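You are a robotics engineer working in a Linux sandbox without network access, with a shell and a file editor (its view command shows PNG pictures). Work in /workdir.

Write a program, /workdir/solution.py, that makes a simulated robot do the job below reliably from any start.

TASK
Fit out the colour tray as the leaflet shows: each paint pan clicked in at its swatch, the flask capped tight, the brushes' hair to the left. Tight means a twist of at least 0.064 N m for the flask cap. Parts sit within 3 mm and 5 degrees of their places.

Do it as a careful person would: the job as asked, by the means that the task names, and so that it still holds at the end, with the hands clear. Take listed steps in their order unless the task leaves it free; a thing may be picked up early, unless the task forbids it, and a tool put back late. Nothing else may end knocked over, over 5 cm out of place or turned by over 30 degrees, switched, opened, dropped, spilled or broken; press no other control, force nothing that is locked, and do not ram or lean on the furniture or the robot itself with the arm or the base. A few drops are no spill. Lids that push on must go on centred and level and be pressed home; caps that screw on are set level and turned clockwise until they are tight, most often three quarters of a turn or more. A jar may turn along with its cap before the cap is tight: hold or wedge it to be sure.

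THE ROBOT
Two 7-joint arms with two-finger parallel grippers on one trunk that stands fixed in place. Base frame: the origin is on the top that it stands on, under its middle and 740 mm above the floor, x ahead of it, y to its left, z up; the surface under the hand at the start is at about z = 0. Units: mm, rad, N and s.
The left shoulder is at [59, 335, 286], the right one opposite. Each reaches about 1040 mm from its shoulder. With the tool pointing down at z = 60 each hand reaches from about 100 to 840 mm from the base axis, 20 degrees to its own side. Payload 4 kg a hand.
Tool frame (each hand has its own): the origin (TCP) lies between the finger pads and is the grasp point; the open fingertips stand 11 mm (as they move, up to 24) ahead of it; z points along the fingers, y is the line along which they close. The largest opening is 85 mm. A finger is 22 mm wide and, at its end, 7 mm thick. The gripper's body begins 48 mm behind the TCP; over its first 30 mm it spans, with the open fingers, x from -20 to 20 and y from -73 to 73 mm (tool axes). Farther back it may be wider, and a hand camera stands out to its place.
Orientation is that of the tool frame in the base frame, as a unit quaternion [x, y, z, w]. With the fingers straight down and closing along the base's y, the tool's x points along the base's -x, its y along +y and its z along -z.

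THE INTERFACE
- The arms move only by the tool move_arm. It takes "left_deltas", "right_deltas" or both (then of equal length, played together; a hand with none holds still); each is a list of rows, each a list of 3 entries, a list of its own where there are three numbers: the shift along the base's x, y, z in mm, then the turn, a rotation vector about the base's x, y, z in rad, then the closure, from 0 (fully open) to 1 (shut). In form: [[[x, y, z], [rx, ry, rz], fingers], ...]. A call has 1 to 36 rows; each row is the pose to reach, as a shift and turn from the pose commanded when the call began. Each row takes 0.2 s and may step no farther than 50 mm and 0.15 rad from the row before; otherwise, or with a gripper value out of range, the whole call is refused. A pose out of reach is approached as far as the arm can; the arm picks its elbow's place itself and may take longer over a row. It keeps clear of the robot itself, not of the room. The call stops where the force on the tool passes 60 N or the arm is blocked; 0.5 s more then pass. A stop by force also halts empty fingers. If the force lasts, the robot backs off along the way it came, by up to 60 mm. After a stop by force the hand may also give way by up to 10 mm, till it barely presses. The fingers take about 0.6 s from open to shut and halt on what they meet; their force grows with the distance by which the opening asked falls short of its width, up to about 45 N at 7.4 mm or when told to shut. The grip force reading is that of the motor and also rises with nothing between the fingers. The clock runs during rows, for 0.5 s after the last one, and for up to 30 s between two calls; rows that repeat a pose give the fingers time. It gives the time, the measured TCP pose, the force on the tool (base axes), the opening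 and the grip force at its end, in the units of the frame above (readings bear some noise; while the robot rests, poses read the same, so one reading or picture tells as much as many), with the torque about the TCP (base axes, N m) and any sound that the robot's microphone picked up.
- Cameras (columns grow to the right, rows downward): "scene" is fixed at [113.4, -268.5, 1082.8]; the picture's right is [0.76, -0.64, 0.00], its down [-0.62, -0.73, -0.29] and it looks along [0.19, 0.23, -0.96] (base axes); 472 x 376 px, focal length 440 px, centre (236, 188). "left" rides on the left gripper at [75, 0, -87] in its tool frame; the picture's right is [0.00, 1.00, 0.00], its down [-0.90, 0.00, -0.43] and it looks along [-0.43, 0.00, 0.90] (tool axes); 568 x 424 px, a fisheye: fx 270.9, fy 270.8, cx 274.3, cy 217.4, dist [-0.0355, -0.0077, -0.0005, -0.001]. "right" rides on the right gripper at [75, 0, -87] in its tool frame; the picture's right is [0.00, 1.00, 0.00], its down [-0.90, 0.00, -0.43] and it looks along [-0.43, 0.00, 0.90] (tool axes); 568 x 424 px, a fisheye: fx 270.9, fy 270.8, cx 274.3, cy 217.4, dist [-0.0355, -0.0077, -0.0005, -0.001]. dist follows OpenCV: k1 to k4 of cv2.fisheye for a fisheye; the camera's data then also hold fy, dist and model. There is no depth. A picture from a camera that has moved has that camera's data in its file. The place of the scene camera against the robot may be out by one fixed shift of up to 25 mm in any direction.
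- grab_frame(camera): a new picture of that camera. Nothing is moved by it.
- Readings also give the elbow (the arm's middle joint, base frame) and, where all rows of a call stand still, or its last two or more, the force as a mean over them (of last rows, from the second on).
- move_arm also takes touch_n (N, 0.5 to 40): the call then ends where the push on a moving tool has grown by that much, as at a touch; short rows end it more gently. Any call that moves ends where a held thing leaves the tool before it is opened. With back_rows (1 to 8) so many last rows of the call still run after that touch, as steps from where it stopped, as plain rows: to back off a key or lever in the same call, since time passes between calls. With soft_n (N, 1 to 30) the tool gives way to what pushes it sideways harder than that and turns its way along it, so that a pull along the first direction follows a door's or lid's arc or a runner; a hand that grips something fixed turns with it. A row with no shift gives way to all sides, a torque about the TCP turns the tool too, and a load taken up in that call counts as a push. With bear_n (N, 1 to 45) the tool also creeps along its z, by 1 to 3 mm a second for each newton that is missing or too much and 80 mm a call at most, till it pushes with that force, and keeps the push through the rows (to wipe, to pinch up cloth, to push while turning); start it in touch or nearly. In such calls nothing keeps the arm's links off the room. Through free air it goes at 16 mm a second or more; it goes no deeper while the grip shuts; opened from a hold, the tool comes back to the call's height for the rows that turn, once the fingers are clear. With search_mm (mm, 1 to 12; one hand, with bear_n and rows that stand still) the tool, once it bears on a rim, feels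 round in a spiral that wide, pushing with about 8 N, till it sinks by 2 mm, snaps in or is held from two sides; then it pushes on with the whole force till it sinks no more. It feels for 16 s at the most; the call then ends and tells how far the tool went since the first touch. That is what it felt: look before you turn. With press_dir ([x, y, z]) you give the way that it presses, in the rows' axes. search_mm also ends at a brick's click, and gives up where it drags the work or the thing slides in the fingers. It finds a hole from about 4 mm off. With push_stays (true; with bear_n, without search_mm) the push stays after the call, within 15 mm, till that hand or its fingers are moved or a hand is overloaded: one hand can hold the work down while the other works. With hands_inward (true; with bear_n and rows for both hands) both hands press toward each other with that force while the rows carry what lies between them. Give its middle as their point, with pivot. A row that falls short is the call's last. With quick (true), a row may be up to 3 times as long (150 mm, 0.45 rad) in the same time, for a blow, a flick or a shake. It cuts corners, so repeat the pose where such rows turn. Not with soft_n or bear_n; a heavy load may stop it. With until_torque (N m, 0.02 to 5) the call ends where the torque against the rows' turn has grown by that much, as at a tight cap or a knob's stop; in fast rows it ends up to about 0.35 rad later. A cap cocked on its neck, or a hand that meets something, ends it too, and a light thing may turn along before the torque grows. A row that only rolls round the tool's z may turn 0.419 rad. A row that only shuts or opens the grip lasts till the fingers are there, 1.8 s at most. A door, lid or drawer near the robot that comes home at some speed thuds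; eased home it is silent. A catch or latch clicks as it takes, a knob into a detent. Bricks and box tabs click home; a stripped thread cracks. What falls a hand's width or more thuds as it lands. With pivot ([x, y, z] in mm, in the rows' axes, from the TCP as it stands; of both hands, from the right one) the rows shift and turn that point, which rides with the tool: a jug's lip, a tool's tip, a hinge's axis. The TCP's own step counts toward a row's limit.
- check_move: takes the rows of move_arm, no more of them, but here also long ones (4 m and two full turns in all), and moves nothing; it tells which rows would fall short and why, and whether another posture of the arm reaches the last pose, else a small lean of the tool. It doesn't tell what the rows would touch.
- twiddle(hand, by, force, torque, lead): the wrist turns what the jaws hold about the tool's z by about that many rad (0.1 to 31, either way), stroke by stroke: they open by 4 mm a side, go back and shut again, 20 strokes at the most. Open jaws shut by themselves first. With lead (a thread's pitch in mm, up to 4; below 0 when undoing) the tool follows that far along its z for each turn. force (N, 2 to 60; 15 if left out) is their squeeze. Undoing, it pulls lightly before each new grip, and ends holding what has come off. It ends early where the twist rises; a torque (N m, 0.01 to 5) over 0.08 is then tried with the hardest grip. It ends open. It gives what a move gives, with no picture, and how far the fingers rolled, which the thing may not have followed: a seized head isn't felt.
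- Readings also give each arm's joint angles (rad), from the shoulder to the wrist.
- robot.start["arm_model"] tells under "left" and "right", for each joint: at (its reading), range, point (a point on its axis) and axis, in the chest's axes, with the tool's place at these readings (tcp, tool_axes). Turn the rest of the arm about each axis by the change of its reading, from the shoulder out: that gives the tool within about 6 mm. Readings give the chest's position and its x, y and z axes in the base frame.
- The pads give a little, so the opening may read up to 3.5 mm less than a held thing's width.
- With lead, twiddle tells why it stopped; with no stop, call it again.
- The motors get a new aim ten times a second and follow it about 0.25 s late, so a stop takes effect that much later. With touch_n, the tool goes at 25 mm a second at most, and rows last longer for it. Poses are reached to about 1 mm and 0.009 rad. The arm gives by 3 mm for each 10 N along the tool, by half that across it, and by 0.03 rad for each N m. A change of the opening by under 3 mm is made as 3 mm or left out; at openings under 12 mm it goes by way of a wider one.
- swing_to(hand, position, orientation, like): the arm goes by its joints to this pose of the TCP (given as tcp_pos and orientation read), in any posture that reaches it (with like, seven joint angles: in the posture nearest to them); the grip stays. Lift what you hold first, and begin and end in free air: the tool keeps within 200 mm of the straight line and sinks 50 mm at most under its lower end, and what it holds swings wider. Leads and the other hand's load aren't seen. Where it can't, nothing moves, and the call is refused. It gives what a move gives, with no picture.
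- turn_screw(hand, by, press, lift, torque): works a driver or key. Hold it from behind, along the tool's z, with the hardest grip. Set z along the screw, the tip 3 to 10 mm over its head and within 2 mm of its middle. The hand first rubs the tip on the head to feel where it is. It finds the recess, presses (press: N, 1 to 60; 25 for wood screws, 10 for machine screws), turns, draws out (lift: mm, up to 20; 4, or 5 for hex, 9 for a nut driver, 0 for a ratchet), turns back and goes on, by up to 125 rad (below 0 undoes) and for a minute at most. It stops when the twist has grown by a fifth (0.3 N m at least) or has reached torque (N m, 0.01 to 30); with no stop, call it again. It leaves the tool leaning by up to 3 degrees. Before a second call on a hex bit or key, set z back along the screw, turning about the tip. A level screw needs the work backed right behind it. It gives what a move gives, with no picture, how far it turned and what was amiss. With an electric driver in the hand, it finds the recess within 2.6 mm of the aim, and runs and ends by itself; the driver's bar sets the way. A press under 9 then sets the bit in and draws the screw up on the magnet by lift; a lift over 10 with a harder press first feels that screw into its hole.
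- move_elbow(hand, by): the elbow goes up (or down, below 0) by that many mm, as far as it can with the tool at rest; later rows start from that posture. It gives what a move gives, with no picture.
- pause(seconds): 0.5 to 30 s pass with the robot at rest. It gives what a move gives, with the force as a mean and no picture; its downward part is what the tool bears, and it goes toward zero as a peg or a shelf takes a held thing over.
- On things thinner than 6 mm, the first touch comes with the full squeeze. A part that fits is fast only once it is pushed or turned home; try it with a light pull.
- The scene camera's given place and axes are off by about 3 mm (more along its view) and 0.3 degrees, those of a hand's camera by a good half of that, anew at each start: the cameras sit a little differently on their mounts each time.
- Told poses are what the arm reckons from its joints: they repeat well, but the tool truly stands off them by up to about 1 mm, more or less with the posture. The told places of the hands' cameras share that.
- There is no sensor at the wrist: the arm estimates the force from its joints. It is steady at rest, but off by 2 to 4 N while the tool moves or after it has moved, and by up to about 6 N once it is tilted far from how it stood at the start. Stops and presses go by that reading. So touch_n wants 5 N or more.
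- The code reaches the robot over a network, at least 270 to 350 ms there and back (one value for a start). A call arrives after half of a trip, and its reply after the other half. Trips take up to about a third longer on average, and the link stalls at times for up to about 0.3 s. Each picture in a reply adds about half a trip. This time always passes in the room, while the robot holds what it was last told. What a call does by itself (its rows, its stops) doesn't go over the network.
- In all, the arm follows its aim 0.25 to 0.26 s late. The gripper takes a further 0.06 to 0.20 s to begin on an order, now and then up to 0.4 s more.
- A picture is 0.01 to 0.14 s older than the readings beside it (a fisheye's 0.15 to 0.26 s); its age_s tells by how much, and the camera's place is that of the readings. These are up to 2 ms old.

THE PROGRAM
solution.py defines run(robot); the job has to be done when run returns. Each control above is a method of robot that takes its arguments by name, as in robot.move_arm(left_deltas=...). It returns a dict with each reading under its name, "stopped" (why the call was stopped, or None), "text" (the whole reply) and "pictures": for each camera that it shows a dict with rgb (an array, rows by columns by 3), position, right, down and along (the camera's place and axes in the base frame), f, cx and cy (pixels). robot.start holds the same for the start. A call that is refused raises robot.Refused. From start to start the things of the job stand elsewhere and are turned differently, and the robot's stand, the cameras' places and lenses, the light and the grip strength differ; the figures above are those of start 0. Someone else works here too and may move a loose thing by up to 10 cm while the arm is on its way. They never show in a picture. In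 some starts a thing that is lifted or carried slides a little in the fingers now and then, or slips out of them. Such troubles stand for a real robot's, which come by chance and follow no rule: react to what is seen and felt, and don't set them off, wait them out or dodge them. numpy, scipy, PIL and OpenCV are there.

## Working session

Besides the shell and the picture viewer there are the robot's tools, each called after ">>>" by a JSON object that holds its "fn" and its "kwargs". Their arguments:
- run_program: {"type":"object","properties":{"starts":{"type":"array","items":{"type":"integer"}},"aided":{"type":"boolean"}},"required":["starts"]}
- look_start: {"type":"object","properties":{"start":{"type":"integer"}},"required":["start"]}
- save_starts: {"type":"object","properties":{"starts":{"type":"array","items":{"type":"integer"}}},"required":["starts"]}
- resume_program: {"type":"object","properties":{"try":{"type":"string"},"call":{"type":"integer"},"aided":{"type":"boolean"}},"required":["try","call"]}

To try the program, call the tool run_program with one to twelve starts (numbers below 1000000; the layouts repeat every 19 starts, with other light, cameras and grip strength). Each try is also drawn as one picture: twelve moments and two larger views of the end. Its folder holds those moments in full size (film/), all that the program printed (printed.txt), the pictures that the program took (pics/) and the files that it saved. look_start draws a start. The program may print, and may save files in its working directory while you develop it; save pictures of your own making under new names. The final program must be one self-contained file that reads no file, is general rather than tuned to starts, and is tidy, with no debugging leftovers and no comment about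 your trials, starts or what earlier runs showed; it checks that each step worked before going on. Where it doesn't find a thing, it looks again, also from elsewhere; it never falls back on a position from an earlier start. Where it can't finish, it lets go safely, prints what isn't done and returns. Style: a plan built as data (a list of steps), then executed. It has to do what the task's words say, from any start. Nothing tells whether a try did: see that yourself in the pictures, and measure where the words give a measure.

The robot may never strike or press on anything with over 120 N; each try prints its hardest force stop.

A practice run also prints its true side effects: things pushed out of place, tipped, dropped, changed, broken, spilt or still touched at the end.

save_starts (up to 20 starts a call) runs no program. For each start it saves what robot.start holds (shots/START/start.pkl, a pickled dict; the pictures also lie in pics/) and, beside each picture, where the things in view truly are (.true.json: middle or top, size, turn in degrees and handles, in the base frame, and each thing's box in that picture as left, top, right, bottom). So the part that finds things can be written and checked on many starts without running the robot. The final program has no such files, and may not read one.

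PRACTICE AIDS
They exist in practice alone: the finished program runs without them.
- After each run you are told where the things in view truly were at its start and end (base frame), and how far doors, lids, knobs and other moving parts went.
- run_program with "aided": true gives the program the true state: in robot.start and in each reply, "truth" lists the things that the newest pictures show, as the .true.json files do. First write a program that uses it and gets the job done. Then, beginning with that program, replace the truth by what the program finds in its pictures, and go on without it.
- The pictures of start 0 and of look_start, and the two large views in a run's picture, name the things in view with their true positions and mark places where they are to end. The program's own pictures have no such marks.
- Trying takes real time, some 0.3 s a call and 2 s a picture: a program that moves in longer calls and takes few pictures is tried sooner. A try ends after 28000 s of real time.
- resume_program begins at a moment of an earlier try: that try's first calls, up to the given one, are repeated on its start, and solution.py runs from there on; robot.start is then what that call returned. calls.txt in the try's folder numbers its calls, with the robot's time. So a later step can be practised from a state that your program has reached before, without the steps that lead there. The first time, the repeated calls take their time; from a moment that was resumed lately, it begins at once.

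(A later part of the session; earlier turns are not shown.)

>>> {"fn": "run_program", "kwargs": {"starts": [4010,4011,4012,4013,4014,4015,4016,4017,4018,4024,4043,4062]}}

```text
start 4010: the program ran to its end; ended at 772 s after 386 calls; force stops 0; side effects: none; picture: runs/051_start4010/film.png
truly, at the start (base frame, mm): colour tray middle [338.0, 20.0, 17.0], turned -90.0 degrees; square water flask middle [158.0, -53.0, 26.0], turned 171.0 degrees; brass dipper cup middle [218.0, -209.0, 14.0], turned -76.0 degrees; brass dipper cup middle [482.0, -149.0, 14.0], turned 74.0 degrees; putty eraser middle [379.0, -199.0, 8.0], turned -62.0 degrees; china mixing tile middle [488.0, -239.0, 8.0], turned -91.0 degrees; red pocket brush middle [508.0, 7.0, 16.0], turned -90.0 degrees; blue pocket brush middle [471.0, 7.0, 16.0], turned -90.0 degrees; yellow paint pan middle [490.0, 141.0, 6.0], turned -99.0 degrees; orange paint pan middle [22.0, 256.0, 6.0], turned 12.0 degrees; red paint pan middle [502.0, 209.0, 6.0], turned -68.0 degrees; pink paint pan middle [273.0, 270.0, 6.0], turned -95.0 degrees; purple paint pan middle [412.0, 416.0, 6.0], turned 54.0 degrees; blue paint pan middle [135.0, 170.0, 6.0], turned -124.0 degrees; teal paint pan middle [384.0, 265.0, 6.0], turned 11.0 degrees; green paint pan middle [493.0, 300.0, 6.0], turned -116.0 degrees
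truly, at the end (base frame, mm): colour tray middle [332.0, 23.0, 17.0], turned -91.0 degrees; square water flask middle [391.0, -40.0, 40.0], turned 177.0 degrees; brass dipper cup middle [332.0, -99.0, 28.0], turned -53.0 degrees; brass dipper cup middle [390.0, -100.0, 28.0], turned 127.0 degrees; putty eraser middle [333.0, -39.0, 22.0], turned 90.0 degrees; china mixing tile middle [271.0, -71.0, 22.0], turned -91.0 degrees; red pocket brush middle [283.0, 78.0, 30.0], turned -90.0 degrees; blue pocket brush middle [254.0, 78.0, 29.0], turned -91.0 degrees; yellow paint pan middle [388.0, 154.0, 20.0], turned -90.0 degrees; orange paint pan middle [388.0, 125.0, 20.0], turned 89.0 degrees; red paint pan middle [387.0, 96.0, 20.0], turned -90.0 degrees; pink paint pan middle [387.0, 67.0, 20.0], turned 90.0 degrees; purple paint pan middle [387.0, 38.0, 20.0], turned 90.0 degrees; blue paint pan middle [387.0, 9.0, 20.0], turned -90.0 degrees; teal paint pan middle [334.0, 154.0, 20.0], turned -91.0 degrees; green paint pan middle [334.0, 125.0, 20.0], turned -90.0 degrees
grey pan: the fingers did not close on it; trying again

start 4011: the program ran to its end; ended at 888 s after 481 calls; force stops 0; side effects: none; picture: runs/051_start4011/film.png
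truly, at the start (base frame, mm): colour tray middle [338.0, 114.0, 17.0], turned -94.0 degrees; square water flask middle [220.0, -94.0, 26.0], turned -175.0 degrees; brass dipper cup middle [312.0, -259.0, 14.0], turned -109.0 degrees; brass dipper cup middle [350.0, -145.0, 14.0], turned -39.0 degrees; putty eraser middle [411.0, -106.0, 8.0], turned -143.0 degrees; china mixing tile middle [487.0, -261.0, 8.0], turned -59.0 degrees; red pocket brush middle [519.0, 120.0, 16.0], turned -90.0 degrees; blue pocket brush middle [482.0, 120.0, 16.0], turned -90.0 degrees; yellow paint pan middle [486.0, 278.0, 6.0], turned 42.0 degrees; orange paint pan middle [66.0, 448.0, 6.0], turned 3.0 degrees; red paint pan middle [362.0, 393.0, 6.0], turned -101.0 degrees; pink paint pan middle [314.0, 396.0, 6.0], turned -97.0 degrees; purple paint pan middle [429.0, 540.0, 6.0], turned 88.0 degrees; blue paint pan middle [103.0, 166.0, 6.0], turned -2.0 degrees; teal paint pan middle [234.0, 455.0, 6.0], turned 157.0 degrees; green paint pan middle [424.0, 318.0, 6.0], turned -104.0 degrees
truly, at the end (base frame, mm): colour tray middle [333.0, 117.0, 17.0], turned -93.0 degrees; square water flask middle [390.0, 52.0, 40.0], turned 175.0 degrees; brass dipper cup middle [388.0, -7.0, 28.0], turned -113.0 degrees; brass dipper cup middle [330.0, -5.0, 29.0], turned -106.0 degrees; putty eraser middle [332.0, 55.0, 22.0], turned -93.0 degrees; china mixing tile middle [269.0, 26.0, 22.0], turned -93.0 degrees; red pocket brush middle [287.0, 174.0, 29.0], turned -93.0 degrees; blue pocket brush middle [257.0, 176.0, 29.0], turned -93.0 degrees; yellow paint pan middle [395.0, 246.0, 20.0], turned -93.0 degrees; orange paint pan middle [393.0, 217.0, 20.0], turned -93.0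 degrees; red paint pan middle [392.0, 188.0, 20.0], turned -93.0 degrees; pink paint pan middle [390.0, 159.0, 20.0], turned -93.0 degrees; purple paint pan middle [389.0, 130.0, 20.0], turned 87.0 degrees; blue paint pan middle [388.0, 101.0, 20.0], turned -93.0 degrees; teal paint pan middle [341.0, 249.0, 20.0], turned 87.0 degrees; green paint pan middle [339.0, 220.0, 20.0], turned -93.0 degrees
green pan: it slipped out of the fingers; trying again
back cup: it is not where it was seen; trying again

start 4012: the program ran to its end; ended at 708 s after 358 calls; force stops 0; side effects: none; picture: runs/051_start4012/film.png
truly, at the start (base frame, mm): colour tray middle [345.0, -6.0, 17.0], turned -88.0 degrees; square water flask middle [153.0, -156.0, 26.0], turned -47.0 degrees; brass dipper cup middle [221.0, -234.0, 14.0], turned 10.0 degrees; brass dipper cup middle [286.0, -332.0, 14.0], turned -87.0 degrees; putty eraser middle [373.0, -293.0, 8.0], turned 9.0 degrees; china mixing tile middle [473.0, -245.0, 8.0], turned 165.0 degrees; red pocket brush middle [519.0, 20.0, 16.0], turned -90.0 degrees; blue pocket brush middle [482.0, 20.0, 16.0], turned -90.0 degrees; yellow paint pan middle [295.0, 318.0, 6.0], turned -99.0 degrees; orange paint pan middle [198.0, 339.0, 6.0], turned 58.0 degrees; red paint pan middle [383.0, 250.0, 6.0], turned -89.0 degrees; pink paint pan middle [263.0, 223.0, 6.0], turned -78.0 degrees; purple paint pan middle [495.0, 340.0, 6.0], turned 29.0 degrees; blue paint pan middle [111.0, 128.0, 6.0], turned -113.0 degrees; teal paint pan middle [183.0, 257.0, 6.0], turned 162.0 degrees; green paint pan middle [456.0, 285.0, 6.0], turned -171.0 degrees
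truly, at the end (base frame, mm): colour tray middle [340.0, -11.0, 17.0], turned -88.0 degrees; square water flask middle [402.0, -71.0, 40.0], turned 0.0 degrees; brass dipper cup middle [346.0, -133.0, 28.0], turned -161.0 degrees; brass dipper cup middle [405.0, -131.0, 28.0], turned -19.0 degrees; putty eraser middle [344.0, -73.0, 22.0], turned 92.0 degrees; china mixing tile middle [284.0, -107.0, 22.0], turned -88.0 degrees; red pocket brush middle [289.0, 42.0, 29.0], turned -88.0 degrees; blue pocket brush middle [260.0, 40.0, 29.0], turned -88.0 degrees; yellow paint pan middle [391.0, 123.0, 20.0], turned -89.0 degrees; orange paint pan middle [392.0, 94.0, 20.0], turned 93.0 degrees; red paint pan middle [393.0, 65.0, 20.0], turned -89.0 degrees; pink paint pan middle [394.0, 36.0, 20.0], turned -88.0 degrees; purple paint pan middle [395.0, 7.0, 20.0], turned -88.0 degrees; blue paint pan middle [396.0, -22.0, 20.0], turned -87.0 degrees; teal paint pan middle [337.0, 121.0, 20.0], turned 92.0 degrees; green paint pan middle [338.0, 92.0, 20.0], turned 92.0 degrees

start 4013: the program ran to its end; ended at 684 s after 389 calls; force stops 0; side effects: none; picture: runs/051_start4013/film.png
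truly, at the start (base frame, mm): colour tray middle [346.0, -140.0, 17.0], turned -91.0 degrees; square water flask middle [325.0, -355.0, 26.0], turned -96.0 degrees; brass dipper cup middle [490.0, -262.0, 14.0], turned -28.0 degrees; brass dipper cup middle [372.0, -415.0, 14.0], turned 60.0 degrees; putty eraser middle [126.0, -210.0, 8.0], turned 89.0 degrees; china mixing tile middle [455.0, -402.0, 8.0], turned 76.0 degrees; red pocket brush middle [519.0, -130.0, 16.0], turned -90.0 degrees; blue pocket brush middle [482.0, -130.0, 16.0], turned -90.0 degrees; yellow paint pan middle [259.0, 50.0, 6.0], turned -95.0 degrees; orange paint pan middle [107.0, 89.0, 6.0], turned -27.0 degrees; red paint pan middle [514.0, 77.0, 6.0], turned -71.0 degrees; pink paint pan middle [373.0, 137.0, 6.0], turned -111.0 degrees; purple paint pan middle [486.0, 176.0, 6.0], turned -47.0 degrees; blue paint pan middle [190.0, -23.0, 6.0], turned -90.0 degrees; teal paint pan middle [327.0, 185.0, 6.0], turned 110.0 degrees; green paint pan middle [436.0, 109.0, 6.0], turned -99.0 degrees
truly, at the end (base frame, mm): colour tray middle [340.0, -137.0, 17.0], turned -89.0 degrees; square water flask middle [401.0, -198.0, 40.0], turned -91.0 degrees; brass dipper cup middle [402.0, -258.0, 28.0], turned -73.0 degrees; brass dipper cup middle [343.0, -258.0, 28.0], turned 63.0 degrees; putty eraser middle [343.0, -199.0, 22.0], turned 90.0 degrees; china mixing tile middle [281.0, -231.0, 22.0], turned 91.0 degrees; red pocket brush middle [289.0, -83.0, 29.0], turned -89.0 degrees; blue pocket brush middle [261.0, -83.0, 29.0], turned -89.0 degrees; yellow paint pan middle [394.0, -4.0, 20.0], turned -89.0 degrees; orange paint pan middle [394.0, -33.0, 20.0], turned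 90.0 degrees; red paint pan middle [394.0, -62.0, 20.0], turned -91.0 degrees; pink paint pan middle [395.0, -91.0, 20.0], turned -89.0 degrees; purple paint pan middle [395.0, -120.0, 20.0], turned -90.0 degrees; blue paint pan middle [395.0, -149.0, 20.0], turned -89.0 degrees; teal paint pan middle [340.0, -5.0, 20.0], turned 90.0 degrees; green paint pan middle [340.0, -34.0, 20.0], turned -89.0 degrees
black pan: it slipped out of the fingers; trying again
back cup: it slipped out of the fingers; trying again

start 4014: the program ran to its end; ended at 1355 s after 785 calls; force stops 0; side effects: none; picture: runs/051_start4014/film.png
truly, at the start (base frame, mm): colour tray middle [238.0, -30.0, 17.0], turned -90.0 degrees; square water flask middle [12.0, -111.0, 26.0], turned -174.0 degrees; brass dipper cup middle [411.0, -358.0, 14.0], turned 147.0 degrees; brass dipper cup middle [150.0, -458.0, 14.0], turned 155.0 degrees; putty eraser middle [199.0, -253.0, 8.0], turned 41.0 degrees; china mixing tile middle [296.0, -339.0, 8.0], turned 92.0 degrees; red pocket brush middle [411.0, -61.0, 16.0], turned -93.0 degrees; blue pocket brush middle [374.0, -59.0, 16.0], turned -93.0 degrees; yellow paint pan middle [346.0, 208.0, 6.0], turned -105.0 degrees; orange paint pan middle [-11.0, 280.0, 6.0], turned 132.0 degrees; red paint pan middle [400.0, 106.0, 6.0], turned 160.0 degrees; pink paint pan middle [96.0, 177.0, 6.0], turned -120.0 degrees; purple paint pan middle [485.0, 292.0, 6.0], turned 60.0 degrees; blue paint pan middle [156.0, 178.0, 6.0], turned -100.0 degrees; teal paint pan middle [217.0, 229.0, 6.0], turned 23.0 degrees; green paint pan middle [241.0, 286.0, 6.0], turned 147.0 degrees
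truly, at the end (base frame, mm): colour tray middle [255.0, -49.0, 17.0], turned -92.0 degrees; square water flask middle [313.0, -113.0, 40.0], turned 88.0 degrees; brass dipper cup middle [311.0, -172.0, 28.0], turned 178.0 degrees; brass dipper cup middle [253.0, -170.0, 28.0], turned -141.0 degrees; putty eraser middle [254.0, -111.0, 22.0], turned 88.0 degrees; china mixing tile middle [192.0, -142.0, 22.0], turned -92.0 degrees; red pocket brush middle [206.0, 5.0, 29.0], turned -92.0 degrees; blue pocket brush middle [178.0, 4.0, 29.0], turned -92.0 degrees; yellow paint pan middle [314.0, 81.0, 20.0], turned -91.0 degrees; orange paint pan middle [313.0, 52.0, 20.0], turned -91.0 degrees; red paint pan middle [312.0, 23.0, 20.0], turned 89.0 degrees; pink paint pan middle [311.0, -6.0, 20.0], turned 88.0 degrees; purple paint pan middle [310.0, -35.0, 20.0], turned 88.0 degrees; blue paint pan middle [309.0, -64.0, 20.0], turned -92.0 degrees; teal paint pan middle [260.0, 83.0, 20.0], turned -92.0 degrees; green paint pan middle [259.0, 54.0, 20.0], turned 88.0 degrees
orange pan: it slipped out of the fingers; trying again
mixing tile: it slipped out of the fingers; trying again
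mixing tile: it slipped out of the fingers; trying again
mixing tile: the fingers met something on the way down; trying again
mixing tile: the fingers met something on the way down; trying again
mixing tile: the fingers met something on the way down; trying again
mixing tile: the fingers met something on the way down; trying again
mixing tile: the fingers met something on the way down; trying again
mixing tile: the fingers met something on the way down; trying again
mixing tile: the fingers met something on the way down; trying again
mixing tile: the fingers met something on the way down; trying again
mixing tile: the fingers met something on the way down; trying again
mixing tile: the fingers met something on the way down; trying again
red brush: it is not where it was seen; trying again
red brush: it is not at its place at the check
blue brush: it is not at its place at the check
Not done: red brush (it is not at its place)
Not done: blue brush (it is not at its place)

start 4015: the program ran to its end; ended at 712 s after 366 calls; force stops 0; side effects: none; picture: runs/051_start4015/film.png
truly, at the start (base frame, mm): colour tray middle [344.0, 29.0, 17.0], turned -88.0 degrees; square water flask middle [257.0, -230.0, 26.0], turned -76.0 degrees; brass dipper cup middle [187.0, 64.0, 14.0], turned 47.0 degrees; brass dipper cup middle [460.0, -241.0, 14.0], turned 146.0 degrees; putty eraser middle [397.0, -206.0, 8.0], turned 78.0 degrees; china mixing tile middle [85.0, -189.0, 8.0], turned 94.0 degrees; red pocket brush middle [519.0, 20.0, 16.0], turned -90.0 degrees; blue pocket brush middle [482.0, 20.0, 16.0], turned -90.0 degrees; yellow paint pan middle [375.0, 274.0, 6.0], turned -94.0 degrees; orange paint pan middle [225.0,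 392.0, 6.0], turned -68.0 degrees; red paint pan middle [507.0, 233.0, 6.0], turned -100.0 degrees; pink paint pan middle [293.0, 288.0, 6.0], turned -115.0 degrees; purple paint pan middle [461.0, 401.0, 6.0], turned -162.0 degrees; blue paint pan middle [168.0, 134.0, 6.0], turned 63.0 degrees; teal paint pan middle [302.0, 355.0, 6.0], turned 165.0 degrees; green paint pan middle [447.0, 229.0, 6.0], turned -129.0 degrees
truly, at the end (base frame, mm): colour tray middle [337.0, 26.0, 17.0], turned -87.0 degrees; square water flask middle [399.0, -33.0, 40.0], turned 1.0 degrees; brass dipper cup middle [402.0, -93.0, 28.0], turned 50.0 degrees; brass dipper cup middle [344.0, -95.0, 29.0], turned 169.0 degrees; putty eraser middle [341.0, -36.0, 22.0], turned 92.0 degrees; china mixing tile middle [281.0, -69.0, 22.0], turned -87.0 degrees; red pocket brush middle [285.0, 78.0, 30.0], turned -88.0 degrees; blue pocket brush middle [256.0, 77.0, 29.0], turned -87.0 degrees; yellow paint pan middle [386.0, 161.0, 20.0], turned -87.0 degrees; orange paint pan middle [387.0, 132.0, 20.0], turned -88.0 degrees; red paint pan middle [388.0, 103.0, 20.0], turned -87.0 degrees; pink paint pan middle [389.0, 74.0, 20.0], turned -88.0 degrees; purple paint pan middle [391.0, 45.0, 20.0], turned 92.0 degrees; blue paint pan middle [392.0, 16.0, 20.0], turned 92.0 degrees; teal paint pan middle [332.0, 158.0, 20.0], turned 92.0 degrees; green paint pan middle [333.0, 129.0, 20.0], turned -88.0 degrees
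mixing tile: it is not where it was seen; trying again

start 4016: the program ran to its end; ended at 794 s after 408 calls; force stops 0; side effects: none; picture: runs/051_start4016/film.png
truly, at the start (base frame, mm): colour tray middle [241.0, -28.0, 17.0], turned 180.0 degrees; square water flask middle [304.0, -232.0, 26.0], turned 5.0 degrees; brass dipper cup middle [389.0, -263.0, 14.0], turned -175.0 degrees; brass dipper cup middle [548.0, -466.0, 14.0], turned 74.0 degrees; putty eraser middle [467.0, -134.0, 8.0], turned 45.0 degrees; china mixing tile middle [320.0, -445.0, 8.0], turned 66.0 degrees; red pocket brush middle [514.0, -11.0, 16.0], turned -84.0 degrees; blue pocket brush middle [477.0, -15.0, 16.0], turned -84.0 degrees; yellow paint pan middle [396.0, 205.0, 6.0], turned -125.0 degrees; orange paint pan middle [152.0, 218.0, 6.0], turned 69.0 degrees; red paint pan middle [497.0, 113.0, 6.0], turned -67.0 degrees; pink paint pan middle [246.0, 128.0, 6.0], turned -55.0 degrees; purple paint pan middle [494.0, 248.0, 6.0], turned -10.0 degrees; blue paint pan middle [136.0, 120.0, 6.0], turned 1.0 degrees; teal paint pan middle [191.0, 120.0, 6.0], turned -110.0 degrees; green paint pan middle [467.0, 193.0, 6.0], turned 38.0 degrees
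truly, at the end (base frame, mm): colour tray middle [238.0, -31.0, 17.0], turned -179.0 degrees; square water flask middle [177.0, -92.0, 40.0], turned 88.0 degrees; brass dipper cup middle [117.0, -93.0, 28.0], turned -100.0 degrees; brass dipper cup middle [116.0, -35.0, 28.0], turned 138.0 degrees; putty eraser middle [177.0, -33.0, 22.0], turned 1.0 degrees; china mixing tile middle [144.0, 28.0, 22.0], turned -180.0 degrees; red pocket brush middle [293.0, 19.0, 29.0], turned -180.0 degrees; blue pocket brush middle [292.0, 48.0, 30.0], turned 180.0 degrees; yellow paint pan middle [371.0, -85.0, 20.0], turned 0.0 degrees; orange paint pan middle [342.0, -86.0, 20.0], turned 1.0 degrees; red paint pan middle [313.0, -86.0, 20.0], turned -179.0 degrees; pink paint pan middle [284.0, -86.0, 20.0], turned -180.0 degrees; purple paint pan middle [255.0, -86.0, 20.0], turned -179.0 degrees; blue paint pan middle [226.0, -87.0, 20.0], turned 1.0 degrees; teal paint pan middle [370.0, -31.0, 20.0], turned 1.0 degrees; green paint pan middle [341.0, -32.0, 20.0], turned 1.0 degrees
yellow pan: it is not where it was seen; trying again
buff pan: it slipped out of the fingers; trying again
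umber pan: it slipped out of the fingers; trying again

start 4017: the program ran to its end; ended at 755 s after 397 calls; force stops 0; side effects: none; picture: runs/051_start4017/film.png
truly, at the start (base frame, mm): colour tray middle [338.0, 20.0, 17.0], turned -90.0 degrees; square water flask middle [118.0, -157.0, 26.0], turned -43.0 degrees; brass dipper cup middle [349.0, -204.0, 14.0], turned 25.0 degrees; brass dipper cup middle [223.0, -311.0, 14.0], turned 123.0 degrees; putty eraser middle [500.0, -98.0, 8.0], turned -111.0 degrees; china mixing tile middle [381.0, -396.0, 8.0], turned 164.0 degrees; red pocket brush middle [513.0, 28.0, 16.0], turned -94.0 degrees; blue pocket brush middle [476.0, 30.0, 16.0], turned -94.0 degrees; yellow paint pan middle [488.0, 262.0, 6.0], turned -75.0 degrees; orange paint pan middle [151.0, 381.0, 6.0], turned 60.0 degrees; red paint pan middle [481.0, 173.0, 6.0], turned -86.0 degrees; pink paint pan middle [258.0, 274.0, 6.0], turned -64.0 degrees; purple paint pan middle [520.0, 303.0, 6.0], turned 90.0 degrees; blue paint pan middle [142.0, 86.0, 6.0], turned 23.0 degrees; teal paint pan middle [218.0, 345.0, 6.0], turned 176.0 degrees; green paint pan middle [435.0, 304.0, 6.0], turned -95.0 degrees
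truly, at the end (base frame, mm): colour tray middle [335.0, 18.0, 17.0], turned -90.0 degrees; square water flask middle [395.0, -43.0, 40.0], turned -2.0 degrees; brass dipper cup middle [395.0, -103.0, 28.0], turned 70.0 degrees; brass dipper cup middle [337.0, -103.0, 28.0], turned -167.0 degrees; putty eraser middle [338.0, -44.0, 22.0], turned -90.0 degrees; china mixing tile middle [276.0, -75.0, 22.0], turned 90.0 degrees; red pocket brush middle [284.0, 72.0, 29.0], turned -90.0 degrees; blue pocket brush middle [256.0, 72.0, 29.0], turned -90.0 degrees; yellow paint pan middle [389.0, 151.0, 20.0], turned -89.0 degrees; orange paint pan middle [389.0, 122.0, 20.0], turned 90.0 degrees; red paint pan middle [389.0, 93.0, 20.0], turned -90.0 degrees; pink paint pan middle [389.0, 64.0, 20.0], turned -90.0 degrees; purple paint pan middle [390.0, 35.0, 20.0], turned -89.0 degrees; blue paint pan middle [390.0, 6.0, 20.0], turned 90.0 degrees; teal paint pan middle [335.0, 150.0, 20.0], turned 90.0 degrees; green paint pan middle [335.0, 121.0, 20.0], turned -90.0 degrees
purple pan: it is not where it was seen; trying again
mixing tile: it could not be seated; trying again

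start 4018: the program ran to its end; ended at 1233 s after 636 calls; force stops 0; side effects: none; picture: runs/051_start4018/film.png
truly, at the start (base frame, mm): colour tray middle [340.0, -95.0, 17.0], turned 90.0 degrees; square water flask middle [270.0, -363.0, 26.0], turned -39.0 degrees; brass dipper cup middle [380.0, -337.0, 14.0], turned -96.0 degrees; brass dipper cup middle [458.0, -430.0, 14.0], turned -49.0 degrees; putty eraser middle [176.0, -128.0, 8.0], turned 68.0 degrees; china mixing tile middle [194.0, -477.0, 8.0], turned 159.0 degrees; red pocket brush middle [515.0, -105.0, 16.0], turned -93.0 degrees; blue pocket brush middle [478.0, -103.0, 16.0], turned -93.0 degrees; yellow paint pan middle [492.0, 132.0, 6.0], turned -58.0 degrees; orange paint pan middle [42.0, 99.0, 6.0], turned -46.0 degrees; red paint pan middle [506.0, 68.0, 6.0], turned -69.0 degrees; pink paint pan middle [323.0, 205.0, 6.0], turned -118.0 degrees; purple paint pan middle [465.0, 247.0, 6.0], turned 152.0 degrees; blue paint pan middle [99.0, 34.0, 6.0], turned -26.0 degrees; teal paint pan middle [363.0, 163.0, 6.0], turned 85.0 degrees; green paint pan middle [548.0, 164.0, 6.0], turned -74.0 degrees
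truly, at the end (base frame, mm): colour tray middle [330.0, -90.0, 17.0], turned 89.0 degrees; square water flask middle [270.0, -28.0, 40.0], turned 179.0 degrees; brass dipper cup middle [328.0, 33.0, 28.0], turned -51.0 degrees; brass dipper cup middle [271.0, 32.0, 28.0], turned 39.0 degrees; putty eraser middle [328.0, -28.0, 22.0], turned 89.0 degrees; china mixing tile middle [390.0, 3.0, 22.0], turned 90.0 degrees; red pocket brush middle [378.0, -143.0, 30.0], turned 89.0 degrees; blue pocket brush middle [408.0, -145.0, 29.0], turned 89.0 degrees; yellow paint pan middle [273.0, -221.0, 20.0], turned -90.0 degrees; orange paint pan middle [274.0, -192.0, 20.0], turned 89.0 degrees; red paint pan middle [274.0, -163.0, 20.0], turned -90.0 degrees; pink paint pan middle [274.0, -134.0, 20.0], turned -90.0 degrees; purple paint pan middle [274.0, -105.0, 20.0], turned 90.0 degrees; blue paint pan middle [275.0, -76.0, 20.0], turned -90.0 degrees; teal paint pan middle [327.0, -222.0, 20.0], turned 90.0 degrees; green paint pan middle [328.0, -193.0, 20.0], turned -90.0 degrees
umber pan: the fingers met something on the way down; trying again
flask cap: it could not be seated; trying again
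flask: it is not at its place at the check

start 4024: the program ran to its end; ended at 958 s after 487 calls; force stops 0; side effects: none; picture: runs/051_start4024/film.png
truly, at the start (base frame, mm): colour tray middle [308.0, -96.0, 17.0], turned -93.0 degrees; square water flask middle [307.0, -378.0, 26.0], turned -103.0 degrees; brass dipper cup middle [143.0, -24.0, 14.0], turned -160.0 degrees; brass dipper cup middle [124.0, -267.0, 14.0], turned -179.0 degrees; putty eraser middle [396.0, -360.0, 8.0], turned 109.0 degrees; china mixing tile middle [297.0, -479.0, 8.0], turned 147.0 degrees; red pocket brush middle [506.0, 5.0, 16.0], turned -103.0 degrees; blue pocket brush middle [470.0, 13.0, 16.0], turned -103.0 degrees; yellow paint pan middle [249.0, 206.0, 6.0], turned -58.0 degrees; orange paint pan middle [86.0, 178.0, 6.0], turned -71.0 degrees; red paint pan middle [460.0, 131.0, 6.0], turned -81.0 degrees; pink paint pan middle [377.0, 174.0, 6.0], turned -61.0 degrees; purple paint pan middle [448.0, 316.0, 6.0], turned -81.0 degrees; blue paint pan middle [159.0, 55.0, 6.0], turned 11.0 degrees; teal paint pan middle [232.0, 117.0, 6.0], turned 107.0 degrees; green paint pan middle [466.0, 222.0, 6.0], turned 12.0 degrees
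truly, at the end (base frame, mm): colour tray middle [300.0, -90.0, 17.0], turned -93.0 degrees; square water flask middle [356.0, -155.0, 40.0], turned -95.0 degrees; brass dipper cup middle [353.0, -215.0, 28.0], turned -73.0 degrees; brass dipper cup middle [296.0, -212.0, 28.0], turned -138.0 degrees; putty eraser middle [299.0, -153.0, 22.0], turned -93.0 degrees; china mixing tile middle [235.0, -181.0, 22.0], turned -93.0 degrees; red pocket brush middle [253.0, -34.0, 29.0], turned -93.0 degrees; blue pocket brush middle [224.0, -32.0, 29.0], turned -93.0 degrees; yellow paint pan middle [361.0, 39.0, 20.0], turned -93.0 degrees; orange paint pan middle [360.0, 10.0, 20.0], turned -93.0 degrees; red paint pan middle [358.0, -19.0, 20.0], turned -93.0 degrees; pink paint pan middle [357.0, -48.0, 20.0], turned -93.0 degrees; purple paint pan middle [355.0, -77.0, 20.0], turned -93.0 degrees; blue paint pan middle [354.0, -106.0, 20.0], turned 87.0 degrees; teal paint pan middle [307.0, 42.0, 20.0], turned 87.0 degrees; green paint pan middle [306.0, 13.0, 20.0], turned -93.0 degrees
purple pan: it slipped out of the fingers; trying again
purple pan: it is not where it was seen; trying again
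mixing tile: it slipped out of the fingers; trying again

start 4043: the program ran to its end; ended at 652 s after 347 calls; force stops 0; side effects: none; picture: runs/051_start4043/film.png
truly, at the start (base frame, mm): colour tray middle [308.0, -96.0, 17.0], turned -93.0 degrees; square water flask middle [307.0, -377.0, 26.0], turned -103.0 degrees; brass dipper cup middle [143.0, -24.0, 14.0], turned -160.0 degrees; brass dipper cup middle [124.0, -267.0, 14.0], turned -179.0 degrees; putty eraser middle [396.0, -360.0, 8.0], turned 109.0 degrees; china mixing tile middle [297.0, -479.0, 8.0], turned 147.0 degrees; red pocket brush middle [506.0, 5.0, 16.0], turned -103.0 degrees; blue pocket brush middle [470.0, 13.0, 16.0], turned -103.0 degrees; yellow paint pan middle [249.0, 206.0, 6.0], turned -58.0 degrees; orange paint pan middle [86.0, 178.0, 6.0], turned -71.0 degrees; red paint pan middle [460.0, 131.0, 6.0], turned -81.0 degrees; pink paint pan middle [377.0, 174.0, 6.0], turned -61.0 degrees; purple paint pan middle [448.0, 316.0, 6.0], turned -81.0 degrees; blue paint pan middle [159.0, 55.0, 6.0], turned 12.0 degrees; teal paint pan middle [232.0, 117.0, 6.0], turned 107.0 degrees; green paint pan middle [466.0, 222.0, 6.0], turned 12.0 degrees
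truly, at the end (base frame, mm): colour tray middle [305.0, -89.0, 17.0], turned -92.0 degrees; square water flask middle [363.0, -153.0, 40.0], turned -94.0 degrees; brass dipper cup middle [360.0, -213.0, 28.0], turned -73.0 degrees; brass dipper cup middle [303.0, -211.0, 28.0], turned 156.0 degrees; putty eraser middle [305.0, -152.0, 22.0], turned 88.0 degrees; china mixing tile middle [242.0, -181.0, 22.0], turned -91.0 degrees; red pocket brush middle [256.0, -33.0, 29.0], turned -92.0 degrees; blue pocket brush middle [227.0, -33.0, 29.0], turned -92.0 degrees; yellow paint pan middle [363.0, 41.0, 20.0], turned -92.0 degrees; orange paint pan middle [363.0, 12.0, 20.0], turned -91.0 degrees; red paint pan middle [362.0, -17.0, 20.0], turned -91.0 degrees; pink paint pan middle [361.0, -46.0, 20.0], turned -92.0 degrees; purple paint pan middle [360.0, -75.0, 20.0], turned -92.0 degrees; blue paint pan middle [359.0, -104.0, 20.0], turned 88.0 degrees; teal paint pan middle [309.0, 43.0, 20.0], turned 88.0 degrees; green paint pan middle [309.0, 14.0, 20.0], turned -92.0 degrees
purple pan: it is not where it was seen; trying again

start 4062: the program ran to its end; ended at 779 s after 402 calls; force stops 0; side effects: none; picture: runs/051_start4062/film.png
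truly, at the start (base frame, mm): colour tray middle [308.0, -96.0, 17.0], turned -93.0 degrees; square water flask middle [307.0, -377.0, 26.0], turned -103.0 degrees; brass dipper cup middle [143.0, -24.0, 14.0], turned -160.0 degrees; brass dipper cup middle [124.0, -267.0, 14.0], turned -179.0 degrees; putty eraser middle [396.0, -360.0, 8.0], turned 109.0 degrees; china mixing tile middle [297.0, -479.0, 8.0], turned 147.0 degrees; red pocket brush middle [506.0, 5.0, 16.0], turned -103.0 degrees; blue pocket brush middle [470.0, 13.0, 16.0], turned -103.0 degrees; yellow paint pan middle [249.0, 206.0, 6.0], turned -58.0 degrees; orange paint pan middle [86.0, 178.0, 6.0], turned -71.0 degrees; red paint pan middle [460.0, 131.0, 6.0], turned -81.0 degrees; pink paint pan middle [377.0, 174.0, 6.0], turned -61.0 degrees; purple paint pan middle [448.0, 316.0, 6.0], turned -81.0 degrees; blue paint pan middle [159.0, 55.0, 6.0], turned 12.0 degrees; teal paint pan middle [232.0, 117.0, 6.0], turned 107.0 degrees; green paint pan middle [466.0, 222.0, 6.0], turned 12.0 degrees
truly, at the end (base frame, mm): colour tray middle [299.0, -91.0, 17.0], turned -92.0 degrees; square water flask middle [356.0, -155.0, 40.0], turned -95.0 degrees; brass dipper cup middle [354.0, -215.0, 28.0], turned -72.0 degrees; brass dipper cup middle [296.0, -213.0, 28.0], turned -137.0 degrees; putty eraser middle [298.0, -153.0, 22.0], turned -92.0 degrees; china mixing tile middle [234.0, -182.0, 22.0], turned 87.0 degrees; red pocket brush middle [251.0, -34.0, 29.0], turned -93.0 degrees; blue pocket brush middle [222.0, -33.0, 29.0], turned -92.0 degrees; yellow paint pan middle [359.0, 39.0, 20.0], turned -92.0 degrees; orange paint pan middle [358.0, 10.0, 20.0], turned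 -93.0 degrees; red paint pan middle [357.0, -19.0, 20.0], turned -93.0 degrees; pink paint pan middle [355.0, -48.0, 20.0], turned -93.0 degrees; purple paint pan middle [354.0, -77.0, 20.0], turned -93.0 degrees; blue paint pan middle [353.0, -106.0, 20.0], turned 88.0 degrees; teal paint pan middle [305.0, 41.0, 20.0], turned 87.0 degrees; green paint pan middle [304.0, 12.0, 20.0], turned -93.0 degrees
yellow pan: it slipped out of the fingers; trying again
mixing tile: it could not be seated; trying again
```

```bash
cd /workdir; python dev/sum.py 051_start4014 051_start4018 | cut -c1-2600; awk '/== mixing tile/,/== back cup/' runs/051_start4014/log.txt | grep "take\|fallen\|!!\|touch_n\|left the tool\|sight" | cut -c1-170 | head -70
```

```text
051_start4014 ['[]'] survey 52s | yellow 27s l 1.7 | orange 84s l>-30 l STOP#67 the held thing left the tool  q [ 35  26 !#67 it slipped out of the fingers; trying again! look F l S 4.5 | red 21s l S 4.8 | pink 26s r 1.1 | purple 25s l 1.3 | blue 31s r S 4.2 | teal 29s r S 4.0 | green 20s r S 4.0 | buff 21s r S 5.1 | umber 21s r S 3.9 | grey 37s r>-16 r 1.2 | black 19s r S 3.9 | eraser 54s r>-16 r S -0.1 | mixing tile 377s r STOP#267 the held thing left the tool  q [ -5  19 !#267 it slipped out of the fingers; trying again! look F r STOP#294 the held thing left the tool  q [ 34  23 !#294 it slipped out of the fingers; trying again! look l !#320 the fingers met something on the way down; trying again! look l !#340 the fingers met something on the way down; trying again! look l>0 !#361 the fingers met something on the way down; trying again! look l>0 !#381 the fingers met something on the way down; trying again! look r>-23 !#403 the fingers met something on the way down; trying again! look r !#426 the fingers met something on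 the way down; trying again! look r>-30 !#450 the fingers met something on the way down; trying again! look r>0 !#472 the fingers met something on the way down; trying again! look l>0 !#496 the fingers met something on the way down; trying again! look r>-42 !#521 the fingers met something on the way down; trying again! look F | back cup 41s r 0.1 | front cup 58s r>-23 r S -6.6 | flask 62s r>-42 r S 0.4 | flask cap 98s r>-23 r S T0.360 4.1 | red brush 51s r !#627 it is not where it was seen; trying again! look F l -0.9 | blue brush 17s l slid#665[ 5.7  0.1 24.4] -0.5 | inspect 37s | mixing tile 95s r>-30 look F- r S -1.1 | inspect 41s !#780 it is not at its place at the check! !#780 it is not at its place at the check! !#785 red brush (it is not at its place)! !#785 blue brush (it is not at its place)! | cpu 220
051_start4018 ['[]'] survey 51s | yellow 33s l S 4.0 | orange 50s l>0 l S 4.0 | red 18s l 1.3 | pink 18s l 1.4 | purple 21s l S 3.4 | blue 51s l>-30 l S 3.6 | teal 41s l S 0.8 | green 22s l -0.1 | buff 25s l S 4.4 | umber 55s l !#166 the fingers met something on the way down; trying again! look F r 1.2 | grey 17s r 1.2 | black 17s r 1.1 | eraser 25s l 0.0 | mixing tile 41s r>-16 r -0.3 | back cup 19s r -0.2 | front cup 19s r -0.5 | flask 33s r>-8 r 0.0 | flask cap 301s l S T0.020 T0.060 FAIL#323:3.1 !#323 it could not be seated; trying again! look l T0.100 2.5 | red brush 20s l -0.4 | blue brush 27s r -0.5 | inspect 34s !#420 it is not at its place at the check! | flask 242s look F- look F- look F- look F- look F- look F- look F- look F r>0 look F- r 0.3 | inspect 43s | cpu 129
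   take [ 297.4 -339.7    0. ] 91.9 (100, 48) q1.02 3 right w 48 lean 0 direct
   sight ('[ 297.3 -340.5    0. ] 91.9', 'share 0.84', array([ 5.,  5., 25.]))
#264 479.9 r 2 {'touch_n': 12} [ 297.9 -339.5   27.9] [-88.3   0.2] w 61.6 F [-1.1 -1.  -1.5] Mz 0.08   q [ -5  30  -2 145  15   4  78]
#267 483.5 r 14  [ 295.3 -312.5   74.5] [-88.4   0.2] w 38.8 F [ 0.2 -0.1 -2.6] Mz -0.04 stopped in row 4 (right hand): the held thing left the tool  q [ -5  19 -11 142  
!! mixing tile: it slipped out of the fingers; trying again
   fallen 5 views at [ 297.4 -339.7   -0. ] ('[ 300.  -340.5    0.1] 91.6', (100, 48), 15, '0.82', 'tilt 0')
   take [ 299.1 -341.     0. ] 91.7 (100, 48) q1.12 5 right w 48 lean 0 direct
   sight ('[ 297.6 -338.2    0. ] 91.6', 'share 0.68', array([-3., -1., 25.]))
#291 537.9 r 2 {'touch_n': 12} [ 298.4 -338.5   27.7] [-268.4    0.2] w 61.2 F [-0.2  0.3 -1. ] Mz 0.06   q [  0  29   3 145 -14   5 -71]
#294 545.9 r 24  [ 177.2 -128.3   73.7] [-89.8  -0.4] w 39.2 F [ 1.  -1.8  0.4] Mz 0.09 stopped in row 24 (right hand): the held thing left the tool  q [ 34  23 -32 142  
!! mixing tile: it slipped out of the fingers; trying again
   take [ 178.6 -129.4   15. ] -90.3 (100, 48) q0.96 5 left w 48 lean 0 direct
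   sight ('[ 177.  -135.1   15. ] -90.1', 'share 0.61', array([-1.,  0., 25.]))
#320 582.5 l 2 {'touch_n': 12} [ 176.7 -134.8   52.1] [-269.8   -0.1] w 60.8 F [-0.8 -0.8  3.3] Mz 0.01 stopped in row 2 (left hand): touch  q [77 41  2 99 -1 39 15]
!! mixing tile: the fingers met something on the way down; trying again
   take [ 179.3 -126.1   15. ] -89.9 (100, 48) q0.99 5 left w 48 lean 0 direct
   sight ('[ 177.1 -129.3   15. ] -90.0', 'share 0.45', array([-1.,  0., 25.]))
#340 606.1 l 2 {'touch_n': 12} [ 177.6 -130.1   52.4] [-269.8    0.2] w 60.8 F [-1.2  1.1  4. ] Mz 0.04 stopped in row 2 (left hand): touch  q [73 40 -2 99  3 39 11]
!! mixing tile: the fingers met something on the way down; trying again
   take [ 176.8 -127.8   15. ] -89.8 (100, 48) q0.84 4 left w 48 lean 0 staged
   sight ('[ 177.  -134.5   15. ] -90.0', 'share 0.54', array([-0.,  0., 25.]))
#361 629.2 l 2 {'touch_n': 12} [ 177.2 -106.7   52.2] [-269.9    0.1] w 60.8 F [-0.5  0.2  3.3] Mz 0.01 stopped in row 2 (left hand): touch  q [ 69  39  -8 104   9  36   
!! mixing tile: the fingers met something on the way down; trying again
   take [ 176.8 -128.2   15. ] -89.9 (100, 48) q0.84 4 left w 48 lean 0 staged
   sight ('[ 176.8 -134.9   15. ] -90.1', 'share 0.70', array([ 1.,  1., 25.]))
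#381 652.7 l 2 {'touch_n': 12} [ 180.5 -163.9   50.1] [-269.9   -0.2] w 61.2 F [-0.8  1.2  4. ] Mz 0.08 stopped in row 2 (left hand): touch  q [71 44 -8 92 10 43  4]
!! mixing tile: the fingers met something on the way down; trying again
   take [ 177.  -128.2   15. ] -89.8 (100, 48) q0.98 5 right w 48 lean -23 staged
   sight ('[ 179.2 -129.7   15. ] -90.1', 'share 0.48', array([ 0.,  2., 25.]))
#403 681.4 r 2 {'touch_n': 12} [ 180.4 -121.5   55.2] [-90.1 -22.8] w 61.2 F [ 0.  -0.2  1.8] Mz 0.01 stopped in row 2 (right hand): touch  q [ 55  36 -19 124  24  46  -4
!! mixing tile: the fingers met something on the way down; trying again
   take [ 178.1 -128.3   15. ] -90.1 (100, 48) q0.82 4 right w 48 lean 0 direct
   sight ('[ 171.6 -127.8   15. ] -90.2', 'share 0.56', array([-2., -0., 25.]))
#426 712.0 r 2 {'touch_n': 12} [ 171.6 -127.3   52.1] [-90.4   0. ] w 61.2 F [0.7 0.2 1.4] Mz -0.01 stopped in row 2 (right hand): touch  q [ 58  24  -3 145  10  10  16]
!! mixing tile: the fingers met something on the way down; trying again
   take [ 178.2 -128.4   15. ] -90.1 (100, 48) q0.82 4 right w 48 lean -30 staged
   sight ('[ 179.8 -130.7   15. ] -89.9', 'share 0.49', array([-0., -0., 25.]))
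#450 741.5 r 2 {'touch_n': 12} [ 180.3 -120.2   54.9] [-89.9 -29.9] w 61.2 F [-0.7  0.   0.2] Mz 0.14 stopped in row 2 (right hand): touch  q [ 87  39  21 119  -2  50  25
!! mixing tile: the fingers met something on the way down; trying again
   take [ 178.1 -128.4   15. ] -90.0 (100, 48) q0.82 4 right w 48 lean 0 staged
   sight ('[ 178.6 -128.4   15. ] -90.1', 'share 0.64', array([-1.,  0., 25.]))
#472 769.2 r 2 {'touch_n': 12} [ 179.2 -101.9   51.9] [-90.5   0.2] w 61.2 F [ 1.1 -1.1  2.2] Mz 0.13 stopped in row 2 (right hand): touch  q [ 89  28  35 141 -48  20  77
!! mixing tile: the fingers met something on the way down; trying again
   take [ 178.  -128.3   15. ] -90.1 (100, 48) q0.82 4 left w 48 lean 0 staged
   sight ('[ 176.8 -135.    15. ] -90.0', 'share 0.60', array([-0.,  1., 25.]))
#496 800.8 l 2 {'touch_n': 12} [ 180.  -163.5   50.3] [-269.8    0. ] w 62.0 F [ 3.   3.1 11. ] Mz 0.13   q [ 69  44 -11  92  12  43   3]
!! mixing tile: the fingers met something on the way down; trying again
   take [ 179.4 -125.7   15. ] -89.9 (100, 48) q0.98 5 right w 48 lean -42 staged
   sight ('[ 180.8 -132.4   15. ] -89.8', 'share 0.47', array([ 1.,  2., 25.]))
#521 833.6 r 2 {'touch_n': 12} [ 181.6 -118.2   54. ] [-89.9 -41.9] w 61.2 F [ 0.  -0.2 -1.9] Mz 0.09 stopped in row 2 (right hand): touch  q [ 96  51  34 109 -10  64  33
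!! mixing tile: the fingers met something on the way down; trying again
   fallen 5 views at [ 179.4 -125.7   15. ] ('[ 187.1 -133.3   16. ] 85.1', (100, 48), 15, '0.71', 'tilt 0')
   take [ 187.1 -133.3   16. ] 85.1 (106, 54) q0.93R 7 right w 54 lean -30 staged
#712 1234.1 r 2 {'touch_n': 12} [ 187.9 -123.4   40. ] [-95.  -29.9] w 67.2 F [-0.1 -0.4 -2.4] Mz 0.0   q [ 70  41   3 118   8  49  10]
#716 1243.6 r 1 {'touch_n': 6} [ 349.6 -400.2   24.5] [-179.8  -30. ] w 48.0 F [ 1.7  0.  -2.8] Mz 0.04   q [  7  49  25 106 -13  58  25]
   fallen 5 views at [ 340. -400.    0.] None
   take [ 338.7 -401.7    0. ] -0.5 (100, 48) q0.78 3 right w 48 lean 0 direct
   sight ('[ 338.3 -401.5    0. ] -0.5', 'share 0.82', array([-2., -1., 25.]))
#740 1295.2 r 2 {'touch_n': 12} [ 338.6 -401.6   27.8] [-180.3   -0.1] w 61.2 F [ 0.2  0.8 -2.6] Mz 0.13   q [ -5  31  11 136 -25  13  40]
#745 1306.9 r 3 {'touch_n': 7} [ 178.  -129.4   47.2] [-90.    0.2] w 48.0 F [ 1.7  0.6 -4.5] Mz 0.1 stopped in row 3 (right hand): touch  q [ 56  25  -2 145   7   9  23]
!! red brush: it is not at its place at the check
!! blue brush: it is not at its place at the check
!! Not done: red brush (it is not at its place)
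!! Not done: blue brush (it is not at its place)
```

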